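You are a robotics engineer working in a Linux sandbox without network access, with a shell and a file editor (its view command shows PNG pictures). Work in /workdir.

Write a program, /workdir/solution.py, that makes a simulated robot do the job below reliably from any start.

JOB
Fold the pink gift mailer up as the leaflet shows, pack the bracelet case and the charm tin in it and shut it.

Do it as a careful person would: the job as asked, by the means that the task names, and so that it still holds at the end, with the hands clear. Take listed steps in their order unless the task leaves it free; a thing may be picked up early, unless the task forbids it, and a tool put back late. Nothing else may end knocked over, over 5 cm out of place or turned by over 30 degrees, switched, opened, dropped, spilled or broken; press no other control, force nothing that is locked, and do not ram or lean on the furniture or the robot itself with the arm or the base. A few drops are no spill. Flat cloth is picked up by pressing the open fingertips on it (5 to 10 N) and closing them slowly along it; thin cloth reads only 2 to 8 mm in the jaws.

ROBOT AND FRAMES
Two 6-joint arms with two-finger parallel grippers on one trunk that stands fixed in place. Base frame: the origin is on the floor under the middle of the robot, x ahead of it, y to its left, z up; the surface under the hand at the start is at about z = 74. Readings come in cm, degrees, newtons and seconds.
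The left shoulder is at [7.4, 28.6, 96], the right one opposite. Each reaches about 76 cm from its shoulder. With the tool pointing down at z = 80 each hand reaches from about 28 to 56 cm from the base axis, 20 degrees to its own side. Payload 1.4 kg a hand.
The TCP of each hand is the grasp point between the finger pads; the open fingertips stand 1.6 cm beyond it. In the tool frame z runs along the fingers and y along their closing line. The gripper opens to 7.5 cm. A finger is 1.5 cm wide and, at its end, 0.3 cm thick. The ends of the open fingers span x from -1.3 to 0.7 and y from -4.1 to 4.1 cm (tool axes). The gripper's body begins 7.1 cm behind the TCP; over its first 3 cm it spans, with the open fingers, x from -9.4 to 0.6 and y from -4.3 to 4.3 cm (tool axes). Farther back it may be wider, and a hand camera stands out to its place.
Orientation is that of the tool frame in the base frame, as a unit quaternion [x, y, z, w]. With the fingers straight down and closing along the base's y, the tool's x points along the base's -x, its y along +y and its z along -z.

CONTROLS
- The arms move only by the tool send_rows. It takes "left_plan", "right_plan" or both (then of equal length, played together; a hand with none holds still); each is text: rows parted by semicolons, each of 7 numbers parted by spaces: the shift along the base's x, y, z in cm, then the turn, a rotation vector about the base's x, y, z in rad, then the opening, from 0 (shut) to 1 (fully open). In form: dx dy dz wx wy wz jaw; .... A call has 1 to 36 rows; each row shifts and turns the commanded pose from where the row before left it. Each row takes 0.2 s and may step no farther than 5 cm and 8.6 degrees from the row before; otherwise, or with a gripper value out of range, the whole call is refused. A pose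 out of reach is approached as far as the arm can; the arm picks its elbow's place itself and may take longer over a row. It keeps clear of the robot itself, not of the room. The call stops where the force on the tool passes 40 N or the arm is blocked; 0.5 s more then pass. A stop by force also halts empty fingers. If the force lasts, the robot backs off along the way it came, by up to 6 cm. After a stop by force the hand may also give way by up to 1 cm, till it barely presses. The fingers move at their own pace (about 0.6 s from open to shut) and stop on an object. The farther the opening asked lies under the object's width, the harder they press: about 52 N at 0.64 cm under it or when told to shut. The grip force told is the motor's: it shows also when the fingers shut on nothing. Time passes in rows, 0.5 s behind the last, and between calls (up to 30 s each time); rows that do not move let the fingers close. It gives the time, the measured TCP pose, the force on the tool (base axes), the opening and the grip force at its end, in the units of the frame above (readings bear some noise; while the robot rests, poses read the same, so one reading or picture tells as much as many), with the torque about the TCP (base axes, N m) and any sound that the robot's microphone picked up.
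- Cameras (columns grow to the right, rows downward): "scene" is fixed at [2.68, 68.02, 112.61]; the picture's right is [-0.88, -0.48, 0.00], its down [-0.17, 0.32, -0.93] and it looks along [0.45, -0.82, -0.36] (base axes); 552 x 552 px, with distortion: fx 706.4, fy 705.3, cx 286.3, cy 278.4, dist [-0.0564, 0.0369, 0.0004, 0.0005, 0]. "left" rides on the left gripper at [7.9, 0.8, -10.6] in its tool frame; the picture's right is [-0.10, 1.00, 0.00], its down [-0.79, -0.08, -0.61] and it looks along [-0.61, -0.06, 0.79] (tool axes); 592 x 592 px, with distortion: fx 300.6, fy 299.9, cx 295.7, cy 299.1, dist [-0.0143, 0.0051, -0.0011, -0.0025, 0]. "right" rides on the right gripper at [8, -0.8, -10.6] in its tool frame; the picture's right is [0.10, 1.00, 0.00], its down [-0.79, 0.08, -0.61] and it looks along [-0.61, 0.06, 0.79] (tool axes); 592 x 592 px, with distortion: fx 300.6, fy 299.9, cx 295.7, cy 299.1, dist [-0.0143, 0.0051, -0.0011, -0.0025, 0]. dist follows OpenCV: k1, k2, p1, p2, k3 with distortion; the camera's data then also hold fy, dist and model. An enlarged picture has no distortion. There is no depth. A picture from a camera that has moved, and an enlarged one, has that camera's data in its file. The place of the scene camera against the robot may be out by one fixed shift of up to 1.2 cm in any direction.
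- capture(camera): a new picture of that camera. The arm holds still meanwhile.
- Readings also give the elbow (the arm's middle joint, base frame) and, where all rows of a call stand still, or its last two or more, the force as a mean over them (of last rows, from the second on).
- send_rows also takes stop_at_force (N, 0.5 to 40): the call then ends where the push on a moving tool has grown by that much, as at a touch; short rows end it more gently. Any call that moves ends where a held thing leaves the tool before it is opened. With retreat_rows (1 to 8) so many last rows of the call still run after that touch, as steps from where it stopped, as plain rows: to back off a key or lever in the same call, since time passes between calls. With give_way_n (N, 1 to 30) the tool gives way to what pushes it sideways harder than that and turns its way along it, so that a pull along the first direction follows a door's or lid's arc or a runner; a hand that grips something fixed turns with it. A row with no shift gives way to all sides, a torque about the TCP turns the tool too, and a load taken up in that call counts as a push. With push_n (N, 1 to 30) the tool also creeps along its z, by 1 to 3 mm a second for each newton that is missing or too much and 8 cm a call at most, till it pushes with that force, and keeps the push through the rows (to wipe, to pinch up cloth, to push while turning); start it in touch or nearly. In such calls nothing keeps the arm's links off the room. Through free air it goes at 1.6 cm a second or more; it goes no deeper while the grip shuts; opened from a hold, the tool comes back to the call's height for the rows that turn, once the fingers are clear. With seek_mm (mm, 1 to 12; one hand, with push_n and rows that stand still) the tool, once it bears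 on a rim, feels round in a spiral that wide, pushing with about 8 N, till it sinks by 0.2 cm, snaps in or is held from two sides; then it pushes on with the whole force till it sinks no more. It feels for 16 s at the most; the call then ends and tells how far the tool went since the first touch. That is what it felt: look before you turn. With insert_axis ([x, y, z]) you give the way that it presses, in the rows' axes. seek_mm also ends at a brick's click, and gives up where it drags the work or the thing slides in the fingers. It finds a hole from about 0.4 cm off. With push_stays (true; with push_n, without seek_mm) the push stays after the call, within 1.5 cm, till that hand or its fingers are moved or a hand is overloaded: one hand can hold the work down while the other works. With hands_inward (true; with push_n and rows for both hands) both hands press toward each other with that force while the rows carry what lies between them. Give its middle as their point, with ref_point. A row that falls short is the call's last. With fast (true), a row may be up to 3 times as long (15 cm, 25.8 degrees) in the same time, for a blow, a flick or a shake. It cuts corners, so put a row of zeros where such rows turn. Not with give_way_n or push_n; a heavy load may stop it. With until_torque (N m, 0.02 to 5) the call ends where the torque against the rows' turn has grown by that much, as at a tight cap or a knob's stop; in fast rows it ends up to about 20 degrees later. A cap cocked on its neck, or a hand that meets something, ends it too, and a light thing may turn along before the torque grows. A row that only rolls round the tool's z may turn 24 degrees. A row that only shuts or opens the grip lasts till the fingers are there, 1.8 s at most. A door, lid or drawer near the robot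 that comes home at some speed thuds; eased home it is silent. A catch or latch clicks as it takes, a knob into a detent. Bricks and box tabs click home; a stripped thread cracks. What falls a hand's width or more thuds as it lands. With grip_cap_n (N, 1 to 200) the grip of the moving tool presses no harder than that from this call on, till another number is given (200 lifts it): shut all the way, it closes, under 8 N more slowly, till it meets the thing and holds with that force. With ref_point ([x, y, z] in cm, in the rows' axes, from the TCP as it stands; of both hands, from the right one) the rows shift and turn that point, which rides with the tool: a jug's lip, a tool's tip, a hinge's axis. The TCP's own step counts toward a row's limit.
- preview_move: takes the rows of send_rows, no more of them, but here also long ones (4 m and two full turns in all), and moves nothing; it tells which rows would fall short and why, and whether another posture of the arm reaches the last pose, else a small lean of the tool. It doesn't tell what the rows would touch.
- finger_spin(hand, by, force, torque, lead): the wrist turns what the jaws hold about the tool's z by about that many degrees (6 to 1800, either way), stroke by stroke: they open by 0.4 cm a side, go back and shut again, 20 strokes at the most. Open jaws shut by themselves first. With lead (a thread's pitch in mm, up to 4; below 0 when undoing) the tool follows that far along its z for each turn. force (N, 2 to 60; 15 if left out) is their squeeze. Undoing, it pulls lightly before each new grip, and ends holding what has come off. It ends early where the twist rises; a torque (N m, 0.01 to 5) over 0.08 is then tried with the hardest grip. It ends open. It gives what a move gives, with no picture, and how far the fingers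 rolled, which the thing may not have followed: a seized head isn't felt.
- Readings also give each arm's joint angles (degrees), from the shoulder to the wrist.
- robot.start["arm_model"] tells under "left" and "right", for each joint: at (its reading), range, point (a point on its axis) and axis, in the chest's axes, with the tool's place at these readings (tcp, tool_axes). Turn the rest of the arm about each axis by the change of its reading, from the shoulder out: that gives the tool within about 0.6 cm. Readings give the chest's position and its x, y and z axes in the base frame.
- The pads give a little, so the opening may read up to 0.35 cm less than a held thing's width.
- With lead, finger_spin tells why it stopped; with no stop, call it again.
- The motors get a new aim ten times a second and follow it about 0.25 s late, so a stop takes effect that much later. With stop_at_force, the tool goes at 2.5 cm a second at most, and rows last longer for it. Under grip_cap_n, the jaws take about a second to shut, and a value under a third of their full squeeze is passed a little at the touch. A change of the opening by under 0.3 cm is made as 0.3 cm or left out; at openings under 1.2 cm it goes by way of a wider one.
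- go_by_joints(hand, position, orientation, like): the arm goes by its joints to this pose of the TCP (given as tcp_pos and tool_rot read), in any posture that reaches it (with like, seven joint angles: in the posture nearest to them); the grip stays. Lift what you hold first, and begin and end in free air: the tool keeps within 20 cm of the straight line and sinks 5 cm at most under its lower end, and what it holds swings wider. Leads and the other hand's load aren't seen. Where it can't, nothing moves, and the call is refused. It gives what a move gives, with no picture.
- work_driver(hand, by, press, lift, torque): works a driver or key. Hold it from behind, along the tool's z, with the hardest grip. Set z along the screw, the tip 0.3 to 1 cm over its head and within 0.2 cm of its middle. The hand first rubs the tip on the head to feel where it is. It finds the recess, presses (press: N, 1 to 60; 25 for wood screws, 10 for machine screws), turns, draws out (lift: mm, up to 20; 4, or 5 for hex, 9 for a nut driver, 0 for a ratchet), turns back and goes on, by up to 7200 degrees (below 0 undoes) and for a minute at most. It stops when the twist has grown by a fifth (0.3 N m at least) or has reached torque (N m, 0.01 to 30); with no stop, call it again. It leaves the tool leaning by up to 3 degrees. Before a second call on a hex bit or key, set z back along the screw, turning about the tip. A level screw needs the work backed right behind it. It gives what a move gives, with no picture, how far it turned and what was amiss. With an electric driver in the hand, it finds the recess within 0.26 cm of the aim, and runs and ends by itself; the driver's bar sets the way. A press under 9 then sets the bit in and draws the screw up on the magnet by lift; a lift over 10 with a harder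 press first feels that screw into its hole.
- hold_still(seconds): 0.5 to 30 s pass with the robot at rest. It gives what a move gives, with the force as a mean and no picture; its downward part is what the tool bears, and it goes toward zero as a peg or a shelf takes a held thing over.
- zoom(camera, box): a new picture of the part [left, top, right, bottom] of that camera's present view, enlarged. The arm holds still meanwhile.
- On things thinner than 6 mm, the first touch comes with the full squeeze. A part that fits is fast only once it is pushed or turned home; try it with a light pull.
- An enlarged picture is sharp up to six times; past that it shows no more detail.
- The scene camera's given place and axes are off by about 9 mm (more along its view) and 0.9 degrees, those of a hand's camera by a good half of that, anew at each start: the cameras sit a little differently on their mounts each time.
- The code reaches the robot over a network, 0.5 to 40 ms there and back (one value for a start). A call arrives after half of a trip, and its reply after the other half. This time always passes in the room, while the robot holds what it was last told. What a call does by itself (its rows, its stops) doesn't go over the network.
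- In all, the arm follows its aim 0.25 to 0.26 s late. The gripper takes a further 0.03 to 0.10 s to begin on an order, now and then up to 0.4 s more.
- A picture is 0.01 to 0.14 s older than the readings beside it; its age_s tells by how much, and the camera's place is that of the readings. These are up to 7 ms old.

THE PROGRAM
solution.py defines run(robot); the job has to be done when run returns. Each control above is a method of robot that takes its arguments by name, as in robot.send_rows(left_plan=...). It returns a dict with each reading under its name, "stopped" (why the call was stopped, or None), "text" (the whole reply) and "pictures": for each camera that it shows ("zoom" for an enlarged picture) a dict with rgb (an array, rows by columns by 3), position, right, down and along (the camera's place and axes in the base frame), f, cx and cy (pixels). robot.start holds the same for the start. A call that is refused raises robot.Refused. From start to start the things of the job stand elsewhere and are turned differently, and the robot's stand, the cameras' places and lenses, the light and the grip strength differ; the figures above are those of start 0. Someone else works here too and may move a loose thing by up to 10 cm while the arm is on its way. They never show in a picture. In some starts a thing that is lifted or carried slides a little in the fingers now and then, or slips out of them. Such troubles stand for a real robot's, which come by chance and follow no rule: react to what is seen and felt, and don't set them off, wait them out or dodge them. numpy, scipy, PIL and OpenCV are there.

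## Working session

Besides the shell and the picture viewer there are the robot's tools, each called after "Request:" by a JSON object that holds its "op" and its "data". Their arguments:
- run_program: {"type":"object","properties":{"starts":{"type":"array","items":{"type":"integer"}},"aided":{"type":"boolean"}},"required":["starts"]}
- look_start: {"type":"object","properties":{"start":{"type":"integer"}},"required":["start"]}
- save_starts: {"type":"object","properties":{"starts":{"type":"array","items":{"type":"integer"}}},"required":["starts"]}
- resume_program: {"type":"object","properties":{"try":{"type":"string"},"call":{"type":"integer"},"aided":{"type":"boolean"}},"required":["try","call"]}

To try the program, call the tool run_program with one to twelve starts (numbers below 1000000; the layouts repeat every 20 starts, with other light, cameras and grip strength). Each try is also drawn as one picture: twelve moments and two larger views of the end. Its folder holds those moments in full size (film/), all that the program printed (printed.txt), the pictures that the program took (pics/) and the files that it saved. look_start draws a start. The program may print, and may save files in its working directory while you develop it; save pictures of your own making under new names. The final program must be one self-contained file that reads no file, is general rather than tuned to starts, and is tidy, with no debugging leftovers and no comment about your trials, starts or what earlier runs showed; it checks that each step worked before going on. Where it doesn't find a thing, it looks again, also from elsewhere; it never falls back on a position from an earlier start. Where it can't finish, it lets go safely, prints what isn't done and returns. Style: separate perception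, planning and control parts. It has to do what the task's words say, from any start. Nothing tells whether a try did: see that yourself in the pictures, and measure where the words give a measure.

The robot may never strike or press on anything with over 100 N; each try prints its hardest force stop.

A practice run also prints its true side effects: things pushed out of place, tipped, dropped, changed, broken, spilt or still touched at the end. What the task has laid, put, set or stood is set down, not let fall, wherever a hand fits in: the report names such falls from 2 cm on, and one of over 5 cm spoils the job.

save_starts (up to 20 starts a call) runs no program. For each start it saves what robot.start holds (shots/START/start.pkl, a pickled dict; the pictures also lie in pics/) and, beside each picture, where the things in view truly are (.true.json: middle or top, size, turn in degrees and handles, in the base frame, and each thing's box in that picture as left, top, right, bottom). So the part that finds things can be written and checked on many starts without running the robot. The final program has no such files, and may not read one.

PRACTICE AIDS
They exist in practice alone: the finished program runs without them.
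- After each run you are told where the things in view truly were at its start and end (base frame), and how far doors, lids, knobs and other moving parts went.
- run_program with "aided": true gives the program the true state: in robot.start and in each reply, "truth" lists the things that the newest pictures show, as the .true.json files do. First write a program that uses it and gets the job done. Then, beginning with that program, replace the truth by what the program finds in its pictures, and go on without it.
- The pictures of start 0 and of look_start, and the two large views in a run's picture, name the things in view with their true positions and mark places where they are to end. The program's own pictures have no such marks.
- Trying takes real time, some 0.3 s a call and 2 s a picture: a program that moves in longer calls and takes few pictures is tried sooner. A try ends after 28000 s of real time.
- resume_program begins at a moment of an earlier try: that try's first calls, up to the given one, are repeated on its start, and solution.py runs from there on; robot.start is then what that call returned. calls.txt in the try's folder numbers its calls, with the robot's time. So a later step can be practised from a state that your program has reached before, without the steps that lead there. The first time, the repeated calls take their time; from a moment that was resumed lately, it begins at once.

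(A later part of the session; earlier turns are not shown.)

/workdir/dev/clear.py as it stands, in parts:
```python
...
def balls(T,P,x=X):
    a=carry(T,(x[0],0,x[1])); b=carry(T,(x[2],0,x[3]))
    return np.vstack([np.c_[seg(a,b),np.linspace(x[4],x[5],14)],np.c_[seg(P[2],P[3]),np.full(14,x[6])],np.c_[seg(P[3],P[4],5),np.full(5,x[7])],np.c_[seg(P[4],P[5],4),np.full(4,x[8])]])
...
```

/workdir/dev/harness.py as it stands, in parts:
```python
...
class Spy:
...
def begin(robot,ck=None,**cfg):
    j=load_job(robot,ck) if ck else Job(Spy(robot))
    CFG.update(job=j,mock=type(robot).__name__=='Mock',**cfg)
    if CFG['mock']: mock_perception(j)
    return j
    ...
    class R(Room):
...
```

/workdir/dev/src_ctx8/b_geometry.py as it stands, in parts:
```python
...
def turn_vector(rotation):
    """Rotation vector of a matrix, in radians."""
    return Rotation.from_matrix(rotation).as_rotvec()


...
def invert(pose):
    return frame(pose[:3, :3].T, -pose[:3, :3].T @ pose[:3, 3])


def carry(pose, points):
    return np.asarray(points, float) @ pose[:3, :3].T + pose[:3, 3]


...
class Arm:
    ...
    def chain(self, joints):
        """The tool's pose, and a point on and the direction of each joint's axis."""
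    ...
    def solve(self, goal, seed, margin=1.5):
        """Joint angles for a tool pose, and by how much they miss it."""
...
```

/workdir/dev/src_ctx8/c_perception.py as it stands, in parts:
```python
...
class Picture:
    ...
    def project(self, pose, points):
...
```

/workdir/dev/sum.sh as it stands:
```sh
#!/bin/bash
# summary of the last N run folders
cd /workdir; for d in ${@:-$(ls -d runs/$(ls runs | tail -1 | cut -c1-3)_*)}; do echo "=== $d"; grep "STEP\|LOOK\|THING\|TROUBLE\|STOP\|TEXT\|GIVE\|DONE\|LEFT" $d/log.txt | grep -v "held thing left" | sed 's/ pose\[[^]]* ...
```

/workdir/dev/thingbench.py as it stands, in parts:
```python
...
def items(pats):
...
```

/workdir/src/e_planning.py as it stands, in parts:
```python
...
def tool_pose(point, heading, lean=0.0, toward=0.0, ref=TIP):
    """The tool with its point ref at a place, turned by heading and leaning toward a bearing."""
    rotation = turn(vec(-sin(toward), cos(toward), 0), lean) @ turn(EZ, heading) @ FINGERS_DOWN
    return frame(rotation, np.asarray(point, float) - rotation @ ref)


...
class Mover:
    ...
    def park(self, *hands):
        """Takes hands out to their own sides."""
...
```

```bash
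cd /workdir; bash dev/sum.sh
```

```text
=== runs/059_start1

#0 find the blank t=0 [40. 0. 0.] |THING #21 bracelet case [41. -23.5] err[0.9 1. ] 1 |THING #21 charm tin [55.8 53.8] err[0.4 1. ] 21
#21 lay out the blank t=37 [43.9 16.2 29.9] |THING #23 bracelet case [40.7 -23.4] err[0.6 1.1] 0 |TROUBLE #36 the hand finds nothing to press on work:202 > set_out:61 > bring_side:40 > bring_mailer:34 > clear_way:100 > slide_thing:75 > bear_down:232 > feel_down:227
#40 find the mailer again t=60 [43.9 16.2 29.9] |TROUBLE #48 the hand cannot reach its place work:202 > find_mailer:218 > pictures_of_table:194 > picture_from:158 > swing:207
#50 find the mailer again t=75 [43.9 16.2 29.9] |#69 err[0.5 0.9 0.8] |#73 err[0.6 0.9 1. ] |#79 err[0.6 1. 1.1]
#79 lay out the blank t=131 [44. 16.3 30.1] |THING #81 bracelet case [36.7 -32.1] err[1. 1.] 1 |THING #83 bracelet case [36.6 -32.2] err[0.9 0.9] 0 |#122 err[0.5 0.9 1. ]
#147 lift the inner wall t=228 [41.4 10.5 2. ] |#170 err[0.6 0.8 0.6] I=12(-1.7)
#170 fold the far side t=277 [41.4 10.2 1.6] |#196 err[0.5 0.8 1. ] fS=9(-1.1) |#228 err[0.7 0.9 0.3] fS=82(+0.9)
#228 fold the near side t=383 [39.7 9.5 4.3] |THING #232 bracelet case [36.6 -32.2] err[0.9 0.9] 0 |THING #248 bracelet case [36.6 -38.2] err[0.9 0.9] 0 |#283 err[0.7 0.7 0. ] |#310 err[0.7 0.8 0.5] nS=12(+4.4) |TROUBLE #332 the hand finds nothing to press on checked:151 > fold_side:81 > fold_over:302 > feel_down:227 |#346 err[0.7 0.8 0.3] nS=14(+3.2)
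#346 fold the near side t=551 [40.5 6.6 1.3] |TROUBLE #369 the hand finds nothing to press on checked:151 > fold_side:81 > fold_over:302 > feel_down:227 |#383 err[0.8 0.8 0. ] nS=14(+3.1)
#383 fold the near side t=598 [40.7 6.6 1. ] |TROUBLE #405 the hand finds nothing to press on checked:151 > fold_side:81 > fold_over:302 > feel_down:227
Could not find the mailer again: the left hand cannot reach its place.
Backing off: the left hand finds nothing to press on.
Backing off: the left hand finds nothing to press on.
Backing off: the left hand finds nothing to press on.
=== runs/059_start13

#0 find the blank t=0 [40. 0. 0.] |THING #21 bracelet case [44.7 -58.7] err[-0.3 0.3] 0 |THING #21 charm tin [22.1 24.6] err[-0.7 -0.1] -17
#21 lay out the blank t=39 [35.6 -1.9 10.5] |THING #23 charm tin [22.2 24.7] err[-0.6 -0. ] -17 |THING #38 charm tin [22. 32.5] err[-0.8 0.2] -17 |#71 err[-0.7 0. 0. ]
#98 lift the inner wall t=151 [31.6 5. 0.8] |#123 err[-0.7 -0.1 -0.2] I=7(+1.5)
#123 fold the far side t=206 [31.7 5. 0.8] |#149 err[-0.8 -0.1 0.3] fS=10(-0.6) |#178 err[-0.8 -0. 0.6] fS=82(+0.4)
#178 fold the near side t=313 [29.6 4.1 3.6] | TEXT 188 hand out of reach, approached as far as the arm can: row 1 (row 1: the arm would meet the robot's body; short by 0.3 cm and 0.0 degrees) |TROUBLE #188 a move was cut short: hand out of reach, approached as far as the arm can checked:151 > bring_mailer:36 > slide_mailer:128 > bear_down:232 > feel_down:224 > move:183 > play:176 |#198 err[-0.7 -0.1 -0.2] |#234 err[-0.5 -0.2 0.2] |#266 err[-0.3 -0.1 -0.1] |#292 err[-0.3 -0. -0.4] nS=5(+0.2)
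#292 fold the near side t=476 [38.9 5.7 -1.4] |#324 err[-0.3 -0.1 0.4] |#348 err[-0.3 -0. 0.3] I=7(+2.6) nS=18(+1.4) |#376 err[-0.2 0.1 0. ] I=7(+2.7) nS=84(-1.6) nFE=-5(+4.6) nBE=-5(+5.4)
#376 fold the far front ear t=616 [39.9 5.7 -2. ] |#411 err[-0.4 0.1 0.8] nFE=-5(+4.6) nBE=-5(+5.2) | STOP 419 stopped in row 3 (left hand): the arm was blocked (forearm on something outside); the comm [-4.6, -1.1, 6.5] [4.8, 1.5, 0.1] |TROUBLE #419 a move was cut short: stopped in row 3 (left hand): the arm was blocked (forearm on something outside); the co checked:151 > fold_ear:95 > sweep_ear:336 > move:183 > play:176 |#430 err[-0.4 0. 0.6] fS=82(+0.1) fFE=-0(-0.7) nFE=-5(+4.1) nBE=-5(+5.0)
#430 fold the far front ear t=691 [36.8 6.1 -1.4] |#464 err[-0.5 0.1 0.5] nFE=-5(+4.1) nBE=-5(+4.9) |#485 err[-0.4 0.3 0.6] fS=83(-0.1) fFE=84(+2.3) nFE=-5(+4.0) nBE=-5(+4.7)
#485 fold the near front ear t=778 [36.4 6.2 -0.4] |#506 err[-0.4 0.2 0.1] I=7(+2.6) fFE=83(+2.8) nS=84(-1.6) nFE=87(+1.0) nBE=-5(+4.5)
#506 fold the far back ear t=828 [36.9 6.2 -0.9] |#538 err[-0.5 0.1 -0.1] nBE=-5(+4.2) |#560 err[-0.5 -0. -0.4] fS=83(+0.3) fBE=91(-0.3) nBE=-5(+4.1)
#560 fold the near back ear t=913 [36.2 5.9 -0.4] |#580 err[-0.7 0.2 -0.2] nS=85(-0.4) nBE=92(-0.1)
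#580 roll the front wall t=960 [36.4 6.1 -0.2] | TEXT 612 heard: click, click |#626 err[-0.6 0.2 0.5] R=93(-6.2) I=86(+6.0) fBE=91(-0.0) nBE=92(-0.3)
#626 fold the far wing t=1044 [36.6 6.4 -1.5] |#650 err[-0.6 0.1 0.5] R=93(-6.2) I=86(+5.9?) fW=17(-1.1) |#682 err[-0.6 0.1 -0. ] R=93(-6.2) I=87(+5.6?) fW=91(-0.0)
#682 fold the near wing t=1156 [36.5 7.1 -2. ] |#714 err[-0.6 0.1 0.7] R=93(-6.0) I=87(+5.8) |#739 err[-0.5 0.1 0.4] R=92(-6.0) I=87(+5.6?) nW=16(+1.5) |#768 err[-0.7 0.2 -0. ] R=92(-5.9) I=87(+5.4?) nW=97(-0.6)
#768 fold the flap t=1310 [38.1 7. -1. ] |#793 err[-0.6 0.2 -0.1] R=92(-5.8) I=87(+5.3) Fl=16(+1.1) |#824 err[-0.5 0.1 -0.2] R=92(-5.7) I=87(+5.3) Fl=60(+0.6)
#824 pack the bracelet case t=1418 [38.1 7.4 -1.2] |THING #827 bracelet case [44.8 -58.5] err[-0.2 0.5] 0 |THING #831 bracelet case [44.6 -58.9] err[-0.4 0.1] -0 |#853 err[-0.6 0.2 -0.3] R=92(-5.7) I=87(+5.3) |THING #856 bracelet case [40.9 8. ] err[-0.7 0.6] 1
#856 pack the charm tin t=1463 [38. 7.5 -1.3] |THING #860 charm tin [22.4 32.5] err[-0.4 0.2] -17 | TEXT 863 hand out of reach, approached as far as the arm can: row 2 (row 2: the arm would meet the robot's body; short by 0.6 cm and 0.0 degrees) |TROUBLE #863 a move was cut short: hand out of reach, approached as far as the arm can work:202 > <lambda>:189 > pack:222 > take:173 > move:183 > play:176
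#867 find the mailer again t=1482 [38. 7.5 -1.3] |TROUBLE #875 the hand cannot reach its place work:202 > find_mailer:218 > pictures_of_table:194 > picture_from:158 > swing:207
#877 find the mailer again t=1500 [38. 7.5 -1.3] |#896 FAILED err[-0.6 0.2 -0.3] R=92(-5.7) I=87(+5.3) Fl=60(+0.4) fBE=91(+0.2?) fW=90(-0.1) nBE=91(+0.0?) nW=97(-0.7) |#900 err[-0.4 -0. -0.1] R=92(-5.6) I=87(+5.3) Fl=60(+1.9) fBE=91(+1.7) fW=90(+0.5?) nBE=91(+2.8) nW=97(-0.3) |#906 err[-0.5 0.1 -0.2] R=92(-5.6) I=87(+5.3?)
#906 pack the charm tin t=1559 [38.1 7.4 -1.2] |THING #910 charm tin [22.5 32.4] err[-0.3 0.1] -17 |THING #914 charm tin [22.4 32.2] err[-0.4 -0.1] -17 | TEXT 915 hand out of reach, approached as far as the arm can: row 1 (row 1: the arm would meet the robot's body; short by 2.5 cm and 0.0 degrees) |TROUBLE #915 a move was cut short: hand out of reach, approached as far as the arm can work:202 > <lambda>:189 > pack:222 > take:180 > move:183 > play:176
Backing off: a move was cut short: stopped in row 3 (left hand): the arm was blocked (forearm on something outside); the commanded pose is now the measured one.
Could not pack the charm tin: a move was cut short: left hand out of reach, approached as far as the arm can.
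Could not find the mailer again: the left hand cannot reach its place.
Could not pack the charm tin: a move was cut short: left hand out of reach, approached as far as the arm can.
```

View /workdir/runs/059_start13/film.png

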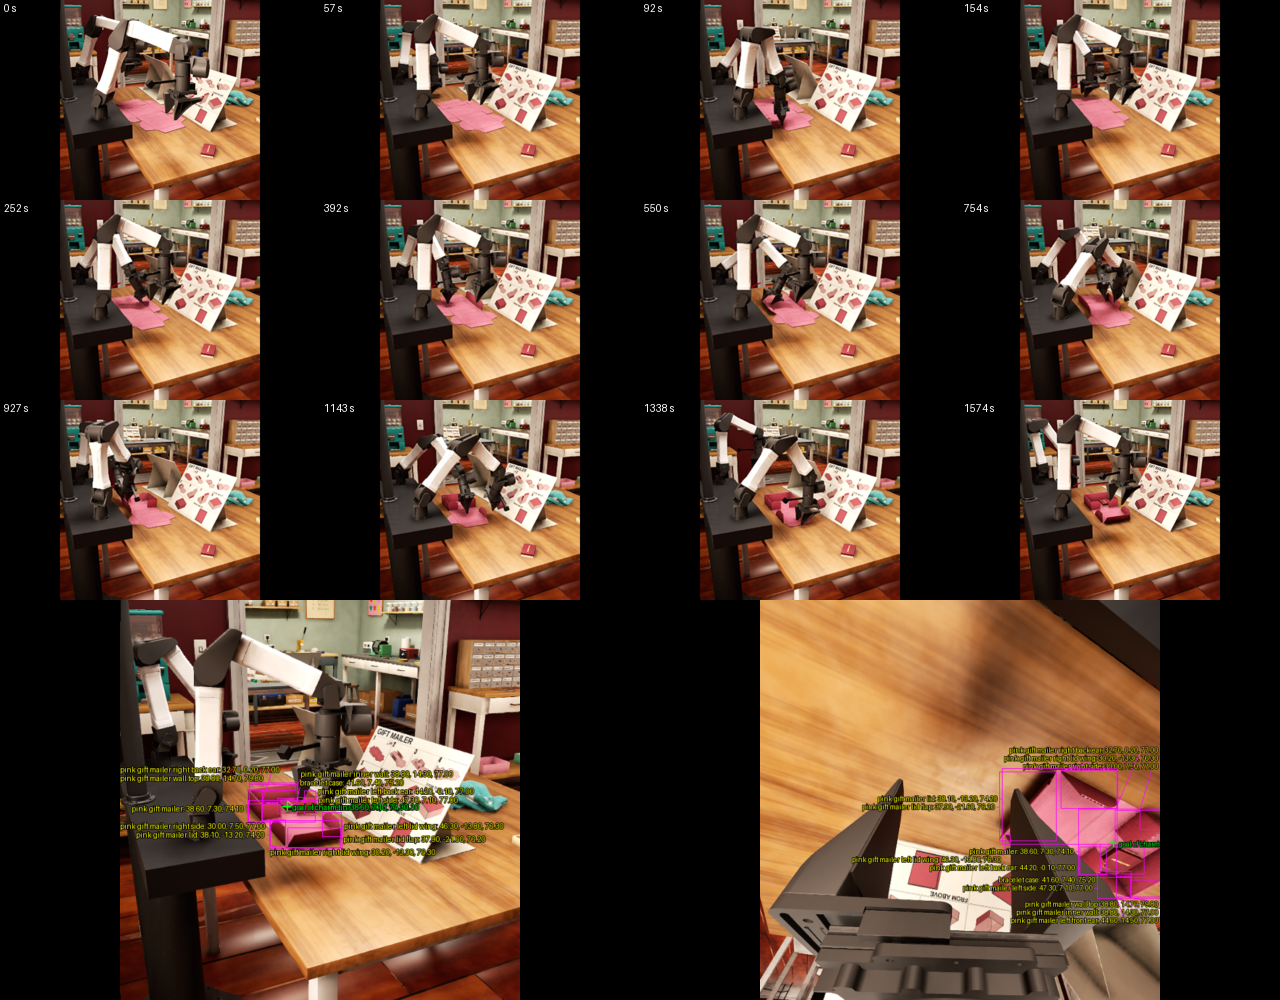

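```bash
cd /workdir; awk '/#23 brace/{f=1} /STEP #40/{f=0} f' runs/059_start1/log.txt | cut -c1-150; awk '/LOOK #310/{f=1} /TROUBLE #332/{f=0} f' runs/059_start1/log.txt | tail -13| cut -c1-150; grep -i leaflet -A12 shots/13/pics/000_scene.true.json | tr -d ' \n' | cut -c1-400
```

```text
THING #23 bracelet case [ 40.7 -23.4] err[0.6 1.1] 0 tilt0
  #24 rise:102  r[-22.2 -32.9 6.7] lag[0.1 0.1 -0.3] F[5. -3. 3.] | 
  #25 come_over:107  r[-23.3 -33.3 7.5] lag[-0.4 0.3 0.5] F[-2. 1. 2.] | 
  #26 slide_thing:74  r[-23.2 -33.3 3.7] lag[-0.3 0.2 0.4] F[1. 1. 2.] | 
  #27 slide_thing:75  r[-22.9 -33.4 3.1] lag[-0. 0.1 0.4] F[-0. 1. 2.] | 
  #28 slide_thing:75  r[-22.9 -33.4 2.8] lag[0. 0.1 0.4] F[-1. 1. 3.] | 
  #29 slide_thing:75  r[-22.9 -33.4 2.5] lag[0.1 0.1 0.4] F[-0. 1. 3.] | 
  #30 slide_thing:75  r[-22.9 -33.4 2.2] lag[-0. 0.1 0.4] F[-0. 0. 2.] | 
  #31 slide_thing:75  r[-22.9 -33.4 1.9] lag[0. 0.1 0.4] F[1. 1. 2.] | 
  #32 slide_thing:75  r[-22.9 -33.4 1.5] lag[0. 0.1 0.3] F[-2. 2. 1.] | 
  #33 slide_thing:75  r[-22.8 -33.4 1.1] lag[0.1 0.1 0.2] F[0. -0. 3.] | 
  #34 slide_thing:75  r[-22.9 -33.4 0.8] lag[-0. 0.1 0.2] F[0. 1. 2.] | 
  #35 slide_thing:75  r[-22.9 -33.4 0.6] lag[0. 0.1 0.3] F[-3. 2. 4.] | 
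  #36 slide_thing:75  r[-22.9 -33.4 0.2] lag[0. 0.1 0.2] F[-0. 0. 2.] | 
TROUBLE #36 the right hand finds nothing to press on work:202 > set_out:61 > bring_side:40 > bring_mailer:34 > clear_way:100 > slide_thing:75 > bear_d
  #37 back_off:138  r[-22.8 -33.4 0.2] lag[0.1 0.1 0.2] F[0. 0. 2.] w1.30 g0 | 
  #38 back_off:139  r[-22.8 -33.5 3.6] lag[0.1 0.1 -0.4] F[1. 1. -4.] w1.30 g0 | 
  #320 hold_down:124  r[-0.1 -6.5 0.2] lag[-0.1 -0.5 -0.5] F[-1. -1. 19.] | 
  #321 come_over:107  l[-15.5 5.6 8.8] lag[0.4 0.1 -0. ] F[-3. 3. -1.] | 
  #322 fold_over:301  l[-16.1 6.2 1.9] lag[-0.2 0.7 -0.1] F[1. -0. 2.] | 
  #323 fold_over:302  l[-15.7 5.8 0.9] lag[0.1 0.3 -0. ] F[1. -1. 3.] | 
  #324 fold_over:302  l[-15.7 5.8 0.5] lag[0.1 0.3 -0.1] F[-0. 1. 3.] | 
  #325 fold_over:302  l[-15.7 5.8 0.3] lag[0.1 0.3 -0. ] F[1. 1. 3.] | 
  #326 fold_over:302  l[-15.7 5.7 -0.1] lag[0. 0.2 -0.1] F[-1. 2. 2.] | 
  #327 fold_over:302  l[-15.7 5.7 -0.4] lag[0. 0.2 -0.1] F[1. 0. 3.] | 
  #328 fold_over:302  l[-15.7 5.7 -0.7] lag[0.1 0.2 -0.1] F[-0. 0. 3.] | 
  #329 fold_over:302  l[-15.7 5.6 -1. ] lag[0.1 0.1 -0.1] F[-1. 0. 4.] | 
  #330 fold_over:302  l[-15.7 5.7 -1.3] lag[0. 0.2 -0.1] F[0. -0. 3.] | 
  #331 fold_over:302  l[-15.7 5.7 -1.6] lag[0.1 0.2 -0.1] F[0. -0. 3.] | 
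  #332 fold_over:302  l[-15.7 5.7 -1.9] lag[0.1 0.2 -0.1] F[1. -0. 4.] | 
```

```bash
cd /workdir; sed -n '/^class Room/,/^class Thing/p' src/c_perception.py; awk '/LOOK #411/{f=1} /LOOK #430/{f=0} f' runs/059_start13/log.txt | cut -c1-150 | head -14; ls runs/059_start13/pics | head -30 | tr '\n' ' '; python3 - <<'EOF'
import cv2,glob,numpy as np
fs=sorted(glob.glob('/workdir/runs/059_start13/pics/*.png'))
print(len(fs))
EOF
for r in 059_start13 059_start1; do grep -B1 "fold_over:30[4]" runs/$r/log.txt | grep "fold_over:302" | cut -c1-80; done
```

```text
class Room:
    """How far the table is free: from its near edge to the stands behind."""

    CELL = 0.25

    def __init__(self, views, mailer):
        grid = level_grid((42, 0), 44, self.CELL, TABLE)
        self.x, self.y = grid[:, 0, 0], grid[0, :, 1]
        seen, table, steps = [], [], []
        for picture, camera in views:
            r, g, b = channels(picture.rgb)
            green = cv2.dilate((g > r + 12).astype(np.uint8), np.ones((21, 21))) > 0
            clear = picture.top_view(camera, ~(picture.gripper_mask() | green), grid) > 0.99
            colours = np.log(picture.top_view(camera, picture.rgb, grid) + 20)
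            step = np.linalg.norm(np.roll(colours, 1, 0) - np.roll(colours, -2, 0), axis=2)
            plain = picture.top_view(camera, card_or_wood(picture.rgb), grid)
            seen.append(clear)
            table.append(clear & (np.abs(plain) > 0.5))
            steps.append(np.minimum(step, 0.4) * clear)
        count = np.sum(seen, 0)
        blocked = (count > 0) & ~np.any(table, 0) & (self.x > mailer[0])[:, None]
        blocked = cv2.morphologyEx(blocked.astype(np.uint8), cv2.MORPH_OPEN, np.ones((3, 5)))
        self.stands = np.where(blocked.any(0), self.x[blocked.argmax(0)], self.x[-1])
        lines = np.sum(steps, 0) / np.maximum(count, 1)
        self.edge = self.find_edge(lines, count > 0, mailer)

    def find_edge(self, lines, seen, mailer):
        """The farthest long straight line between the robot and the mailer's middle."""
        rows, columns = np.arange(len(self.x))[:, None], np.arange(len(self.y))
        strength = np.zeros(len(self.x))
        for slope in np.arange(-0.15, 0.151, 0.005):
            along = np.clip(rows + np.round(slope * self.y / self.CELL).astype(int), 0, len(self.x) - 1)
            strength = np.maximum(strength, (lines[along, columns] ** 0.5).sum(1) / np.maximum(seen[along, columns].sum(1), 150))
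        strength[(self.x > mailer[0] - 8) | (self.x < 10)] = 0
        return self.x[strength > 0.85 * strength.max()].max()

    def stand_points(self):
        """Points that fill the room which the stands may take up."""
        return np.array([(x + 0.12 * z + back, y, TABLE + z) for x, y in zip(self.stands[::6], self.y[::6])
                         for z in range(0, 28, 3) for back in range(0, 18, 3)])

    def depth(self, y_from, y_to):
        """The nearest x that a stand reaches within a stretch of y."""
        return self.stands[(self.y >= y_from) & (self.y <= y_to)].min()


class Thing:
LOOK #411 left ok pose[36.5  6.  -1.2] err[-0.4  0.1  0.8] nFE=-5(+4.6) nBE=-5(+5.2)
  #412 rise:102  l[1. -3.8 8.9] lag[1. -0.8 0. ] F[-6. 4. -3.] | 
  #413 come_over:107  l[13.6 12.7 10.2] lag[2.6 -0.3 1.2] F[-2. -5. 13.] | 
  #414 come_over:107  r[9.1 -5. 8.8] lag[-0. -0.5 -0. ] F[-7. -3. 0.] w4.00 g0 | 
  #415 grip_side:321  r[9.1 -4.7 3.4] lag[0. -0.2 0.2] F[-1. 0. 2.] w4.00 g0 | 
  #416 grip_side:322  r[9. -4.7 3.2] lag[0.1 -0.2 -0. ] F[5. 2. -1.] w0.21 g53 box 37.2 6.0 74.3 y-1 t1 | fS=85
  #417 come_over:107  l[14.2 11.7 10.4] lag[2.8 -0.4 1.5] F[-8. -6. 12.] box 37.3 6.1 74.3 y-2 t1 | 
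  #418 sweep_ear:335  l[20.2 11.2 7.9] lag[8.8 -0.9 5.4] F[-9. -4. 31.] | 
  STOP 419 stopped in row 3 (left hand): the arm was blocked (forearm on something outside); the comm [-4.6, -1.1, 6.5] [4.8, 1.5, 0.1]
  #419 sweep_ear:336  l[21.7 11. 9.4] lag[-0. 0. 0.] F[-5. -1. 6.] | 
TROUBLE #419 a move was cut short: stopped in row 3 (left hand): the arm was blocked (forearm on something outside); the co checked:151 > fold_ear:95 
  #420 back_off:138  r[8.9 -4.6 3.1] lag[-0. -0. -0.] F[0. 0. 0.] w1.53 g0 box 37.2 6.1 74.2 y-2 t0 | fS=82
  #421 back_off:139  r[9.5 -6.8 6.3] lag[0.3 0.1 -0.1] F[7. 3. -2.] w1.53 g0 | 
  #423 rise:102  r[9.5 -6.8 8.5] lag[0.4 0.1 -0.3] F[1. 1. -3.] w1.53 g0 | 
000_left.json 000_left.png 000_right.json 000_right.png 000_scene.json 000_scene.png 004_zoom.json 004_zoom.png 005_left.json 005_left.png 007_left.json 007_left.png 010_left.json 010_left.png 012_left.json 012_left.png 016_zoom.json 016_zoom.png 017_right.json 017_right.png 020_right.json 020_right.png 022_right.json 022_right.png 025_right.json 025_right.png 029_left.json 029_left.png 047_left.json 047_left.png 104
  #165 fold_over:302  l[15.7 5.6 0.1] lag[-0.1 0.1 0.4] F[-3. 2. 10.] | 
  #364 fold_over:302  l[-15.6 5.8 0.2] lag[0.1 0.3 0.2] F[-3. 2. 16.] | 
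  #668 fold_over:302  r[14.4 -23.8 0.2] lag[-0.1 -0.3 0.5] F[-5. -2. 11.] | 
  #755 fold_over:302  r[-14.6 -23.9 0.2] lag[-0.1 -0.4 -0.1] F[-3. -6. 24.] | 
  #811 fold_over:302  r[0. -34.2 -0. ] lag[0. -0.3 0.3] F[-2. -3. 13.] | 
  #215 fold_over:302  l[15.9 5.6 0.1] lag[0.1 0.1 0.7] F[-10. 2. 11.] | 
```

```bash
cd /workdir; python3 - <<'EOF'
import cv2,glob,numpy as np
d='runs/059_start13/'
fs=[d+'pics/005_left.png',d+'pics/010_left.png',d+'pics/012_left.png',d+'film/'+sorted(__import__('os').listdir(d+'film'))[3],d+'film/'+sorted(__import__('os').listdir(d+'film'))[8],d+'pics/000_scene.png']
ims=[cv2.resize(cv2.imread(f),(480,480),interpolation=cv2.INTER_AREA) for f in fs]
cv2.imwrite('/tmp/a.png',np.vstack([np.hstack(ims[:3]),np.hstack(ims[3:])]))
EOF
python3 -c "
import json,glob
s=set()
for f in glob.glob('/workdir/shots/*/pics/*.true.json'):
    for t in json.load(open(f))['things']: s.add(t['name'])
print(s)"
```

```text
{'pink gift mailer left lid wing', 'pink gift mailer', 'pink gift mailer inside', 'pink gift mailer left front ear', 'charm tin', 'pink gift mailer right front ear', 'pink gift mailer lid', 'pink gift mailer right side', 'pink gift mailer right back ear', 'pink gift mailer right lid wing', 'mailer leaflet', 'pink gift mailer left side', 'bracelet case', 'pink gift mailer front wall', 'pink gift mailer lid flap', 'pink gift mailer back wall', 'pink gift mailer inner wall', 'pink gift mailer left back ear', 'pink gift mailer wall top'}
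```

View /tmp/a.png

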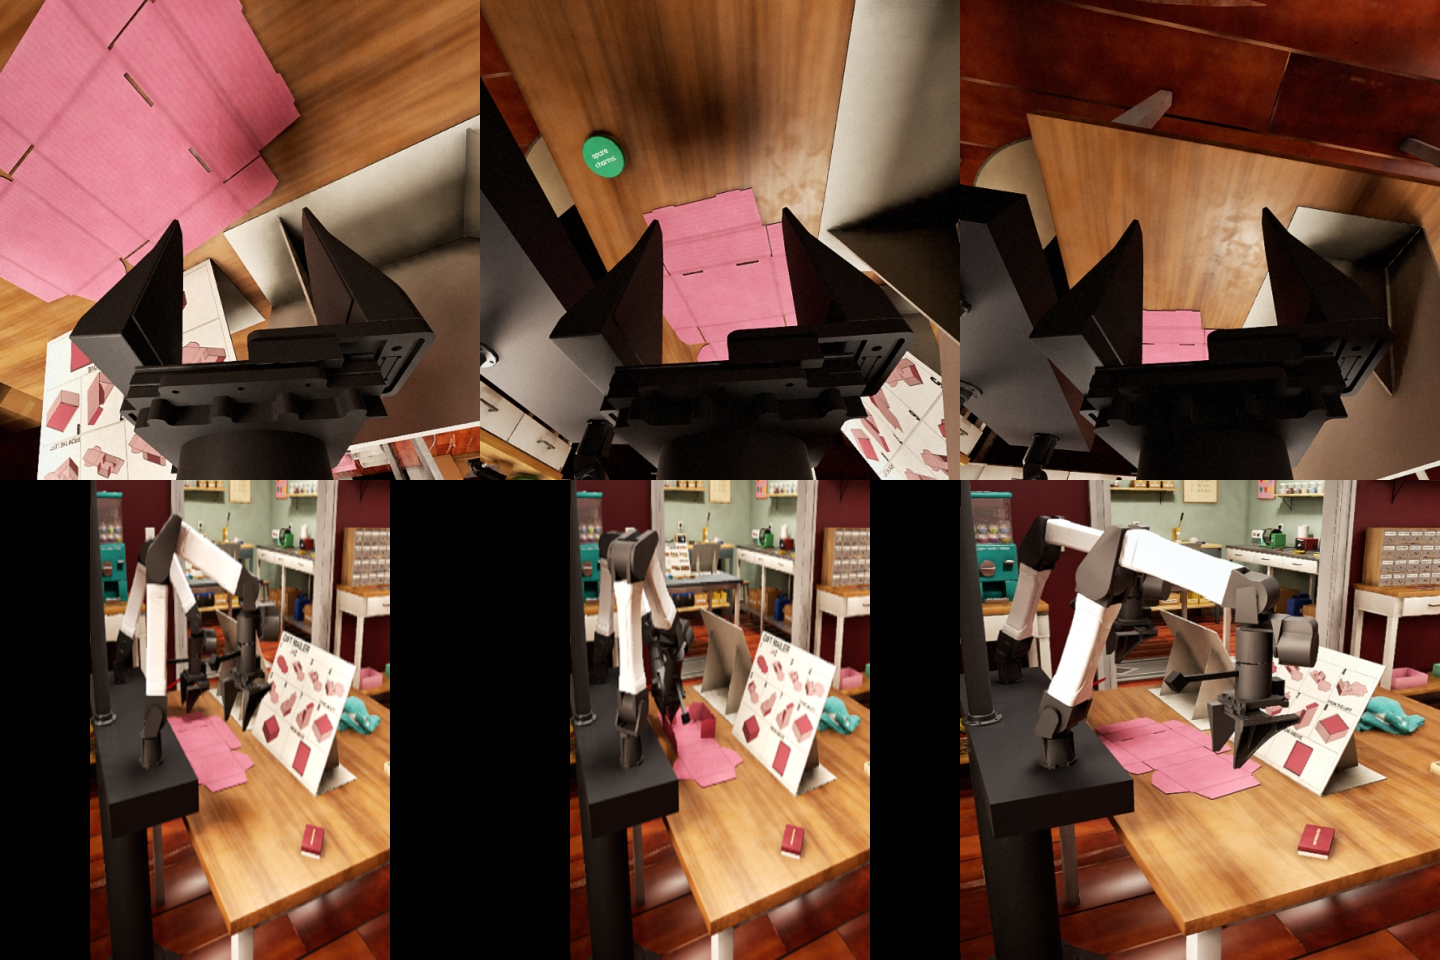

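```bash
cd /workdir; cat dev/clear.py; python3 - <<'EOF'
import json,glob,cv2,numpy as np
E=[22,30.75,17,16,25,19,23,20,22,20,17,15.5,28.5,14.75,21,24,20,21,24,30.75]
for i in range(20):
    for f in glob.glob(f'/workdir/shots/{i}/pics/*.true.json'):
        t=[t for t in json.load(open(f))['things'] if 'leaflet' in t['name']]
        if t: print(i,E[i],{k:v for k,v in t[0].items() if k in('centre','size','yaw','tilt')}); break
ims=[cv2.resize(cv2.imread(f'/workdir/shots/{i}/pics/000_scene.png'),(300,300),interpolation=cv2.INTER_AREA) for i in range(20)]
cv2.imwrite('/tmp/a.png',np.vstack([np.hstack(ims[i:i+5]) for i in range(0,20,5)]))
EOF
```

```text
from harness import *
X=[-5.69,-8.76,2.9,3.48,3.92,0.07,5.48,4.84,4.05]
def seg(a,b,n=14): return a+(b-a)*np.linspace(0,1,n)[:,None]
def balls(T,P,x=X):
    a=carry(T,(x[0],0,x[1])); b=carry(T,(x[2],0,x[3]))
    return np.vstack([np.c_[seg(a,b),np.linspace(x[4],x[5],14)],np.c_[seg(P[2],P[3]),np.full(14,x[6])],np.c_[seg(P[3],P[4],5),np.full(5,x[7])],np.c_[seg(P[4],P[5],4),np.full(4,x[8])]])
def hand_gap(a,b):
    A,C=balls(*a[:2]),balls(*b[:2]); return (np.linalg.norm(A[:,None,:3]-C[None,:,:3],axis=2)-A[:,3:]-C[None,:,3]).min()
def body_gap(a):
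    T,P=a[:2]; pts=np.array([T[:3,3],P[5],P[4],P[3]]); return (pts[:,0]-vec(17.8,20.5,20.5,20.5)).min()
def hull(T,jaw):
    """corner points of fingers, body and camera"""
    p=[FINGER_HULL*(1,s,1)+(0,s*jaw/2,0) for s in (1,-1)]
    p=[np.c_[q[:,0],np.clip(q[:,1],-4.3,4.3),np.minimum(q[:,2],1.6)] for q in p]
    body=[(x,y,z) for x in (-9.4,0.6) for y in (-4.3,4.3) for z in (-7.1,-10.1)]
    cam=[(x,y,z) for x in (6,11) for y in (-3,3) for z in (-9,-13)]
    return carry(T,np.vstack(p)),carry(T,body),carry(T,cam)
if __name__=='__main__':
    out,arms=pickle.load(open('/workdir/runs/010_start14/probe.pkl','rb')); g=[]
    for kind,k,p,why,lp,lq,j in out:
        if k is None or 'body' not in why or k<1: continue
        q,m=arms['right'].solve(p,arms['right'].rest)
        if m<0.1: g.append(body_gap(arms['right'].chain(q)))
    print(np.percentile(g,[0,5,25,50,75,95,100]))
7 20 {'centre': [67.3, -10.3, 87.3], 'size': [42.0, 19.3, 26.5], 'yaw': -90.0, 'tilt': 0}
11 15.5 {'centre': [59.0, -23.9, 87.3], 'size': [42.0, 19.3, 26.5], 'yaw': -96.0, 'tilt': 0}
```

View /tmp/a.png

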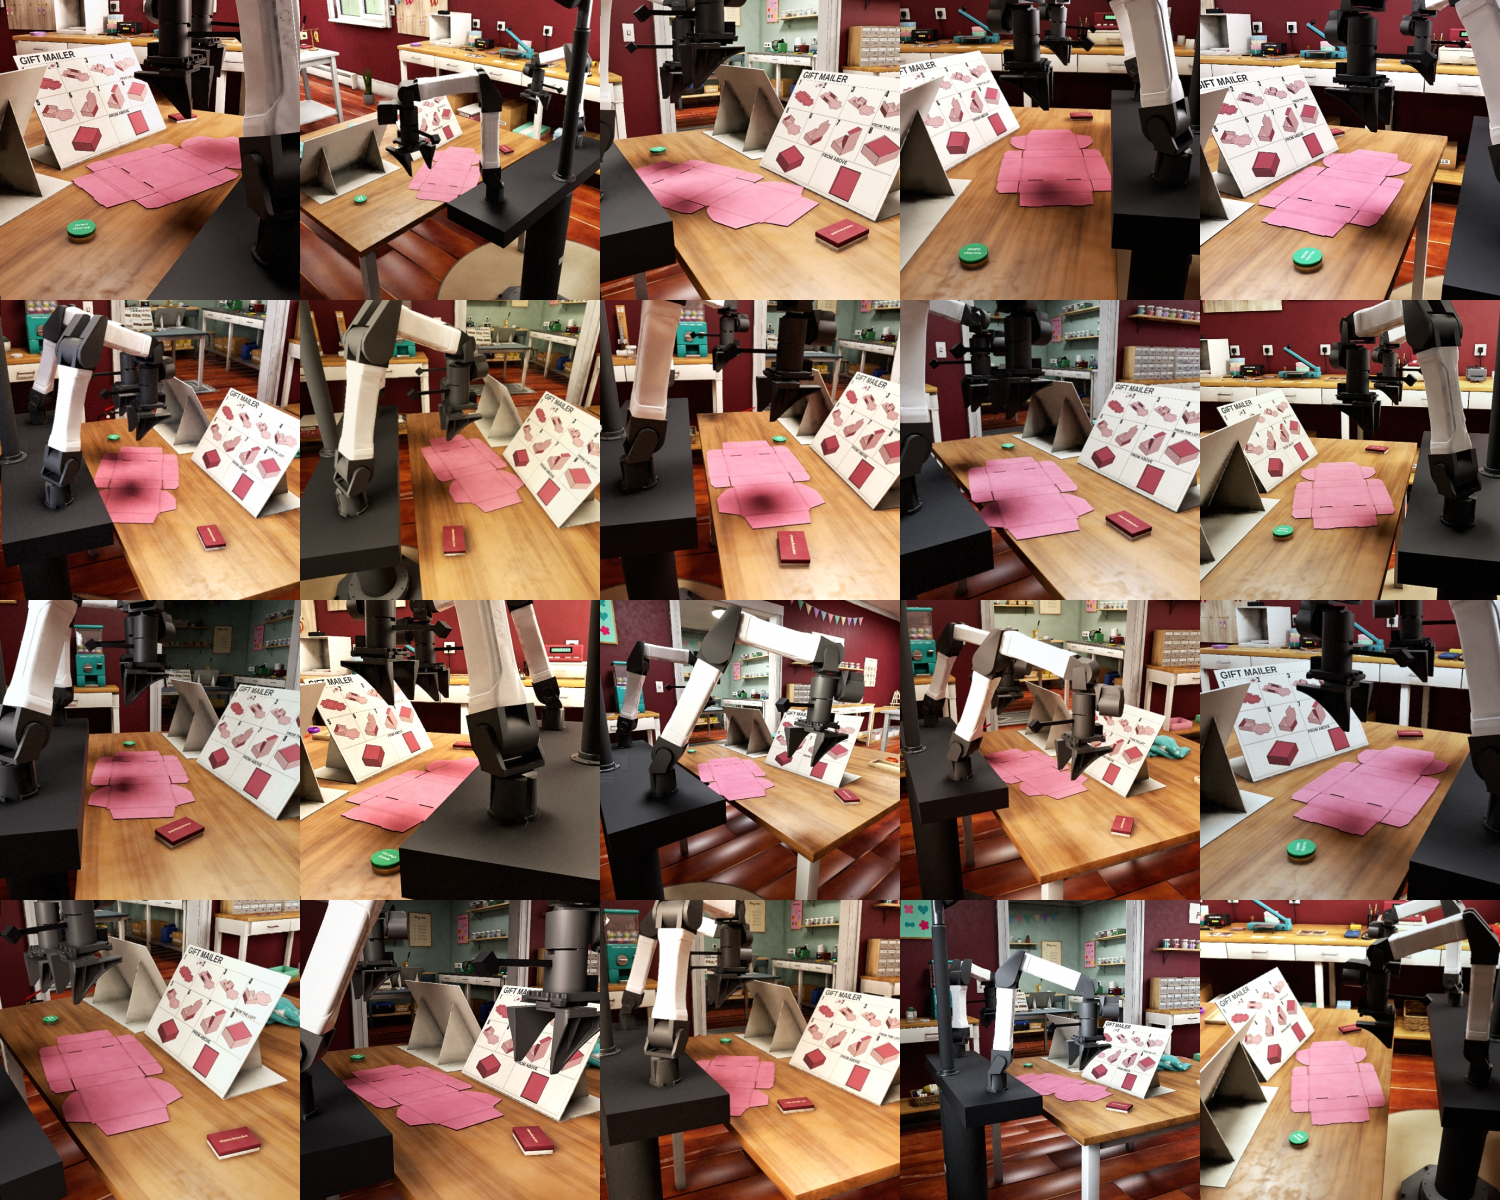

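```bash
cd /workdir; cat > /tmp/st.py <<'EOF'
import sys; sys.path.insert(0,'/workdir/dev')
from clear import *
d=pickle.load(open('/workdir/runs/059_start13/thing_021.pkl','rb')); j=pickle.load(open('/workdir/runs/059_start13/ck_021.pkl','rb'))['obj']; R=j.room
print(R.edge,[(y,s) for y,s in zip(R.y[::16],R.stands[::16])])
ims=[]
for p,cam in d['views']:
    if p.hand!='left': continue
    im=p.rgb[...,::-1].copy()
    for dx,z,c in ((0,0,(0,255,0)),(0,26.5,(255,0,0)),(4,26.5,(0,0,255)),(8,26.5,(0,255,255))):
        pts=np.array([(s+dx,y,TABLE+z) for y,s in zip(R.y[::4],R.stands[::4]) if s<80])
        ok=carry(invert(cam),pts)[:,2]>2
        for q in p.project(cam,pts[ok]):
            if np.abs(q).max()<2000: cv2.circle(im,tuple(np.round(q).astype(int).tolist()),2,c,-1)
    ims.append(im)
st=pickle.load(open('/workdir/shots/13/start.pkl','rb')); s=st['pictures']['scene']
im=cv2.resize(s['rgb'][...,::-1],(1184,1184),interpolation=cv2.INTER_CUBIC).copy(); k=1184/s['rgb'].shape[0]
def pr(P):
    v=np.atleast_2d(P)-s['position']; z=v@s['along']; return np.c_[s['cx']+s['f']*(v@s['right'])/z,s['cy']+s['f']*(v@s['down'])/z]*k,z
for h in HANDS:
    T,P,_=j.control.arms[h].chain(np.array(st[h+'_joint angles'])[JOINTS]); B=balls(T,P); q,z=pr(B[:,:3]); print(h,carry(invert(T),P).round(1))
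    if h=='right':
        for a,zz,r in zip(q,z,B[:,3]): cv2.circle(im,tuple(np.round(a).astype(int).tolist()),int(r*s['f']*k/zz),(0,255,0),1)
for dx,z,c in ((0,0,(0,255,0)),(0,26.5,(255,0,0)),(4,26.5,(0,0,255)),(8,26.5,(0,255,255))):
    for q in pr(np.array([(s_+dx,y,TABLE+z) for y,s_ in zip(R.y[::4],R.stands[::4]) if s_<80]))[0]: cv2.circle(im,tuple(np.round(q).astype(int).tolist()),2,c,-1)
cv2.imwrite('/tmp/a.png',cv2.resize(np.hstack([np.vstack(ims[:2]),im]),None,fx=0.8,fy=0.8,interpolation=cv2.INTER_AREA))
EOF
python3 /tmp/st.py
```

```text
15.0 [(np.float64(-44.0), np.float64(86.0)), (np.float64(-40.0), np.float64(71.25)), (np.float64(-36.0), np.float64(56.75)), (np.float64(-32.0), np.float64(56.0)), (np.float64(-28.0), np.float64(55.75)), (np.float64(-24.0), np.float64(55.5)), (np.float64(-20.0), np.float64(55.25)), (np.float64(-16.0), np.float64(55.0)), (np.float64(-12.0), np.float64(54.75)), (np.float64(-8.0), np.float64(54.5)), (np.float64(-4.0), np.float64(54.5)), (np.float64(0.0), np.float64(76.0)), (np.float64(4.0), np.float64(50.25)), (np.float64(8.0), np.float64(50.25)), (np.float64(12.0), np.float64(79.75)), (np.float64(16.0), np.float64(50.75)), (np.float64(20.0), np.float64(50.5)), (np.float64(24.0), np.float64(50.5)), (np.float64(28.0), np.float64(50.25)), (np.float64(32.0), np.float64(50.25)), (np.float64(36.0), np.float64(50.25)), (np.float64(40.0), np.float64(50.25)), (np.float64(44.0), np.float64(50.25))]
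left [[ 21.5  26.2   5.3]
 [ 20.   24.7   1.2]
 [ 13.2  18.  -23.4]
 [ -4.4   0.  -24. ]
 [ -7.2  -2.8 -16.6]
 [ -4.4  -0.  -13.1]]
right [[ 21.4  27.8   3. ]
 [ 20.   26.3  -1.1]
 [ 12.8  18.4 -25.2]
 [ -4.4  -0.  -24. ]
 [ -7.1  -2.9 -16.6]
 [ -4.4   0.  -13.1]]
```

View /tmp/a.png

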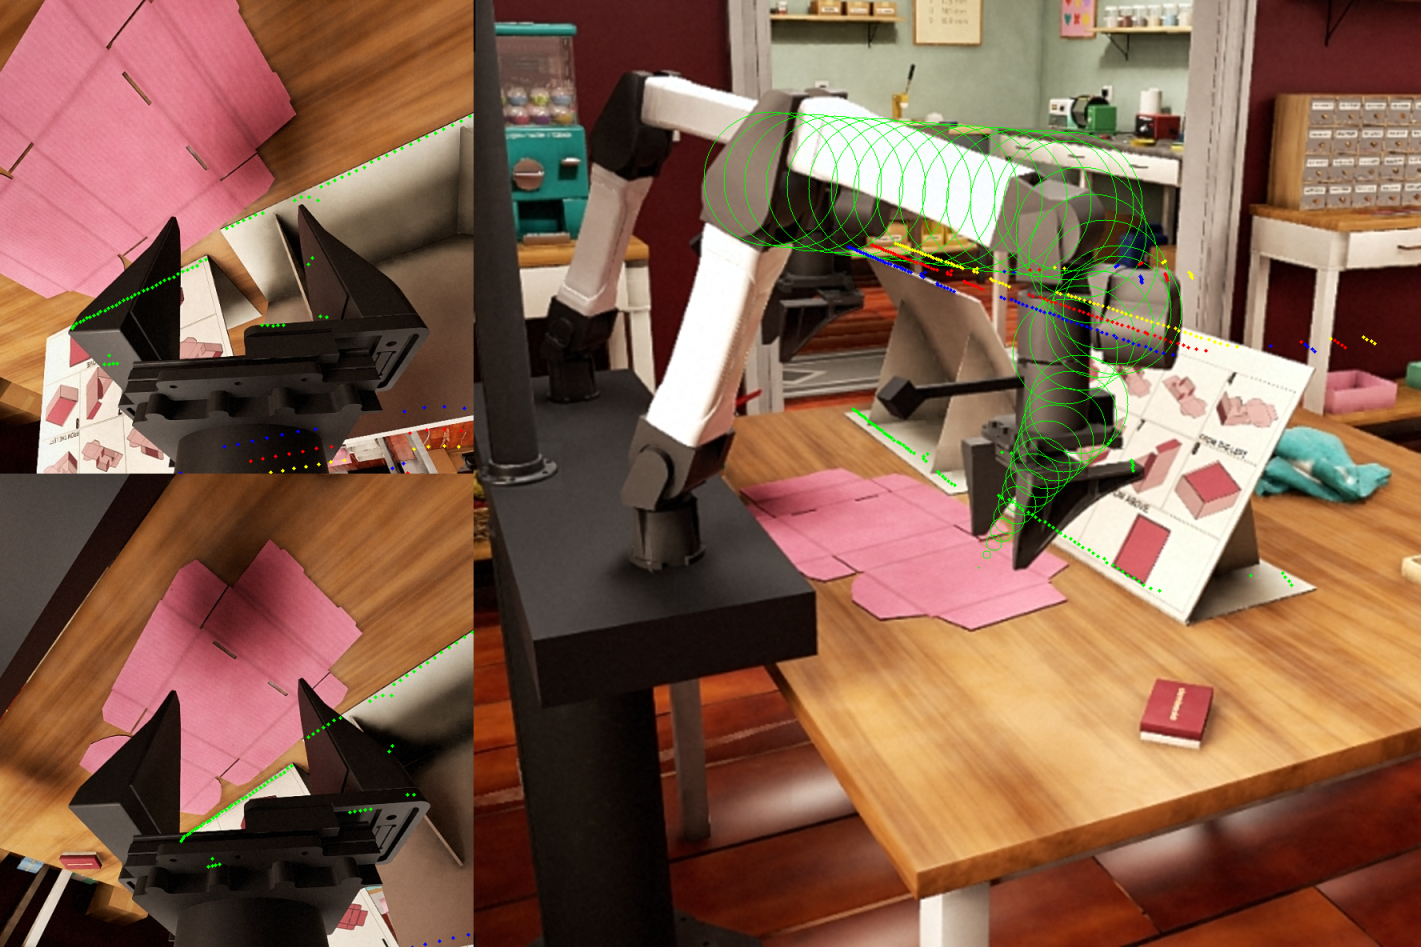

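```bash
cd /workdir; cp solution.py /tmp/sol_drive.py; cat > solution.py <<'EOF'
import sys,re; sys.path.insert(0,'/workdir/dev')
from harness import *
def run(robot):
    j=begin(robot); c=j.control; j.park(*HANDS); rng=np.random.default_rng(1); out=[]
    while len(out)<500:
        h=HANDS[len(out)%2]; s=OWN[h]
        y=s*rng.uniform(-12,55); z=rng.choice([0.5,0.5,2,5,9,14]); heading=s*rng.uniform(-115,60); lean=rng.choice([0,10,16,25,38,48]); toward=s*rng.uniform(20,200)
        P=[tool_pose((x,y,TABLE+z),heading,lean,toward) for x in 36-0.7*np.arange(35)]
        q,m=c.arms[h].solve(P[0],c.arms[h].rest)
        if m>0.05: continue
        rows=[]; last=c.sent[h]
        for p in P:
            rows.append(' '.join('%.4f'%v for v in [*(p[:3,3]-last[:3,3]),*turn_vector(p[:3,:3]@last[:3,:3].T),0.0 if len(out)%4<2 else 1.0])); last=p
        try: t=robot.preview_move(**{h+'_plan':'; '.join(rows)})['text']
        except robot.Refused as e: t='REFUSED '+str(e)
        out.append((h,(y,z,heading,lean,toward),P,t))
        if len(out)<4: print(t[:600])
    pickle.dump((out,c.arms),open('probe.pkl','wb'))
EOF
```

```text
(no output)
```

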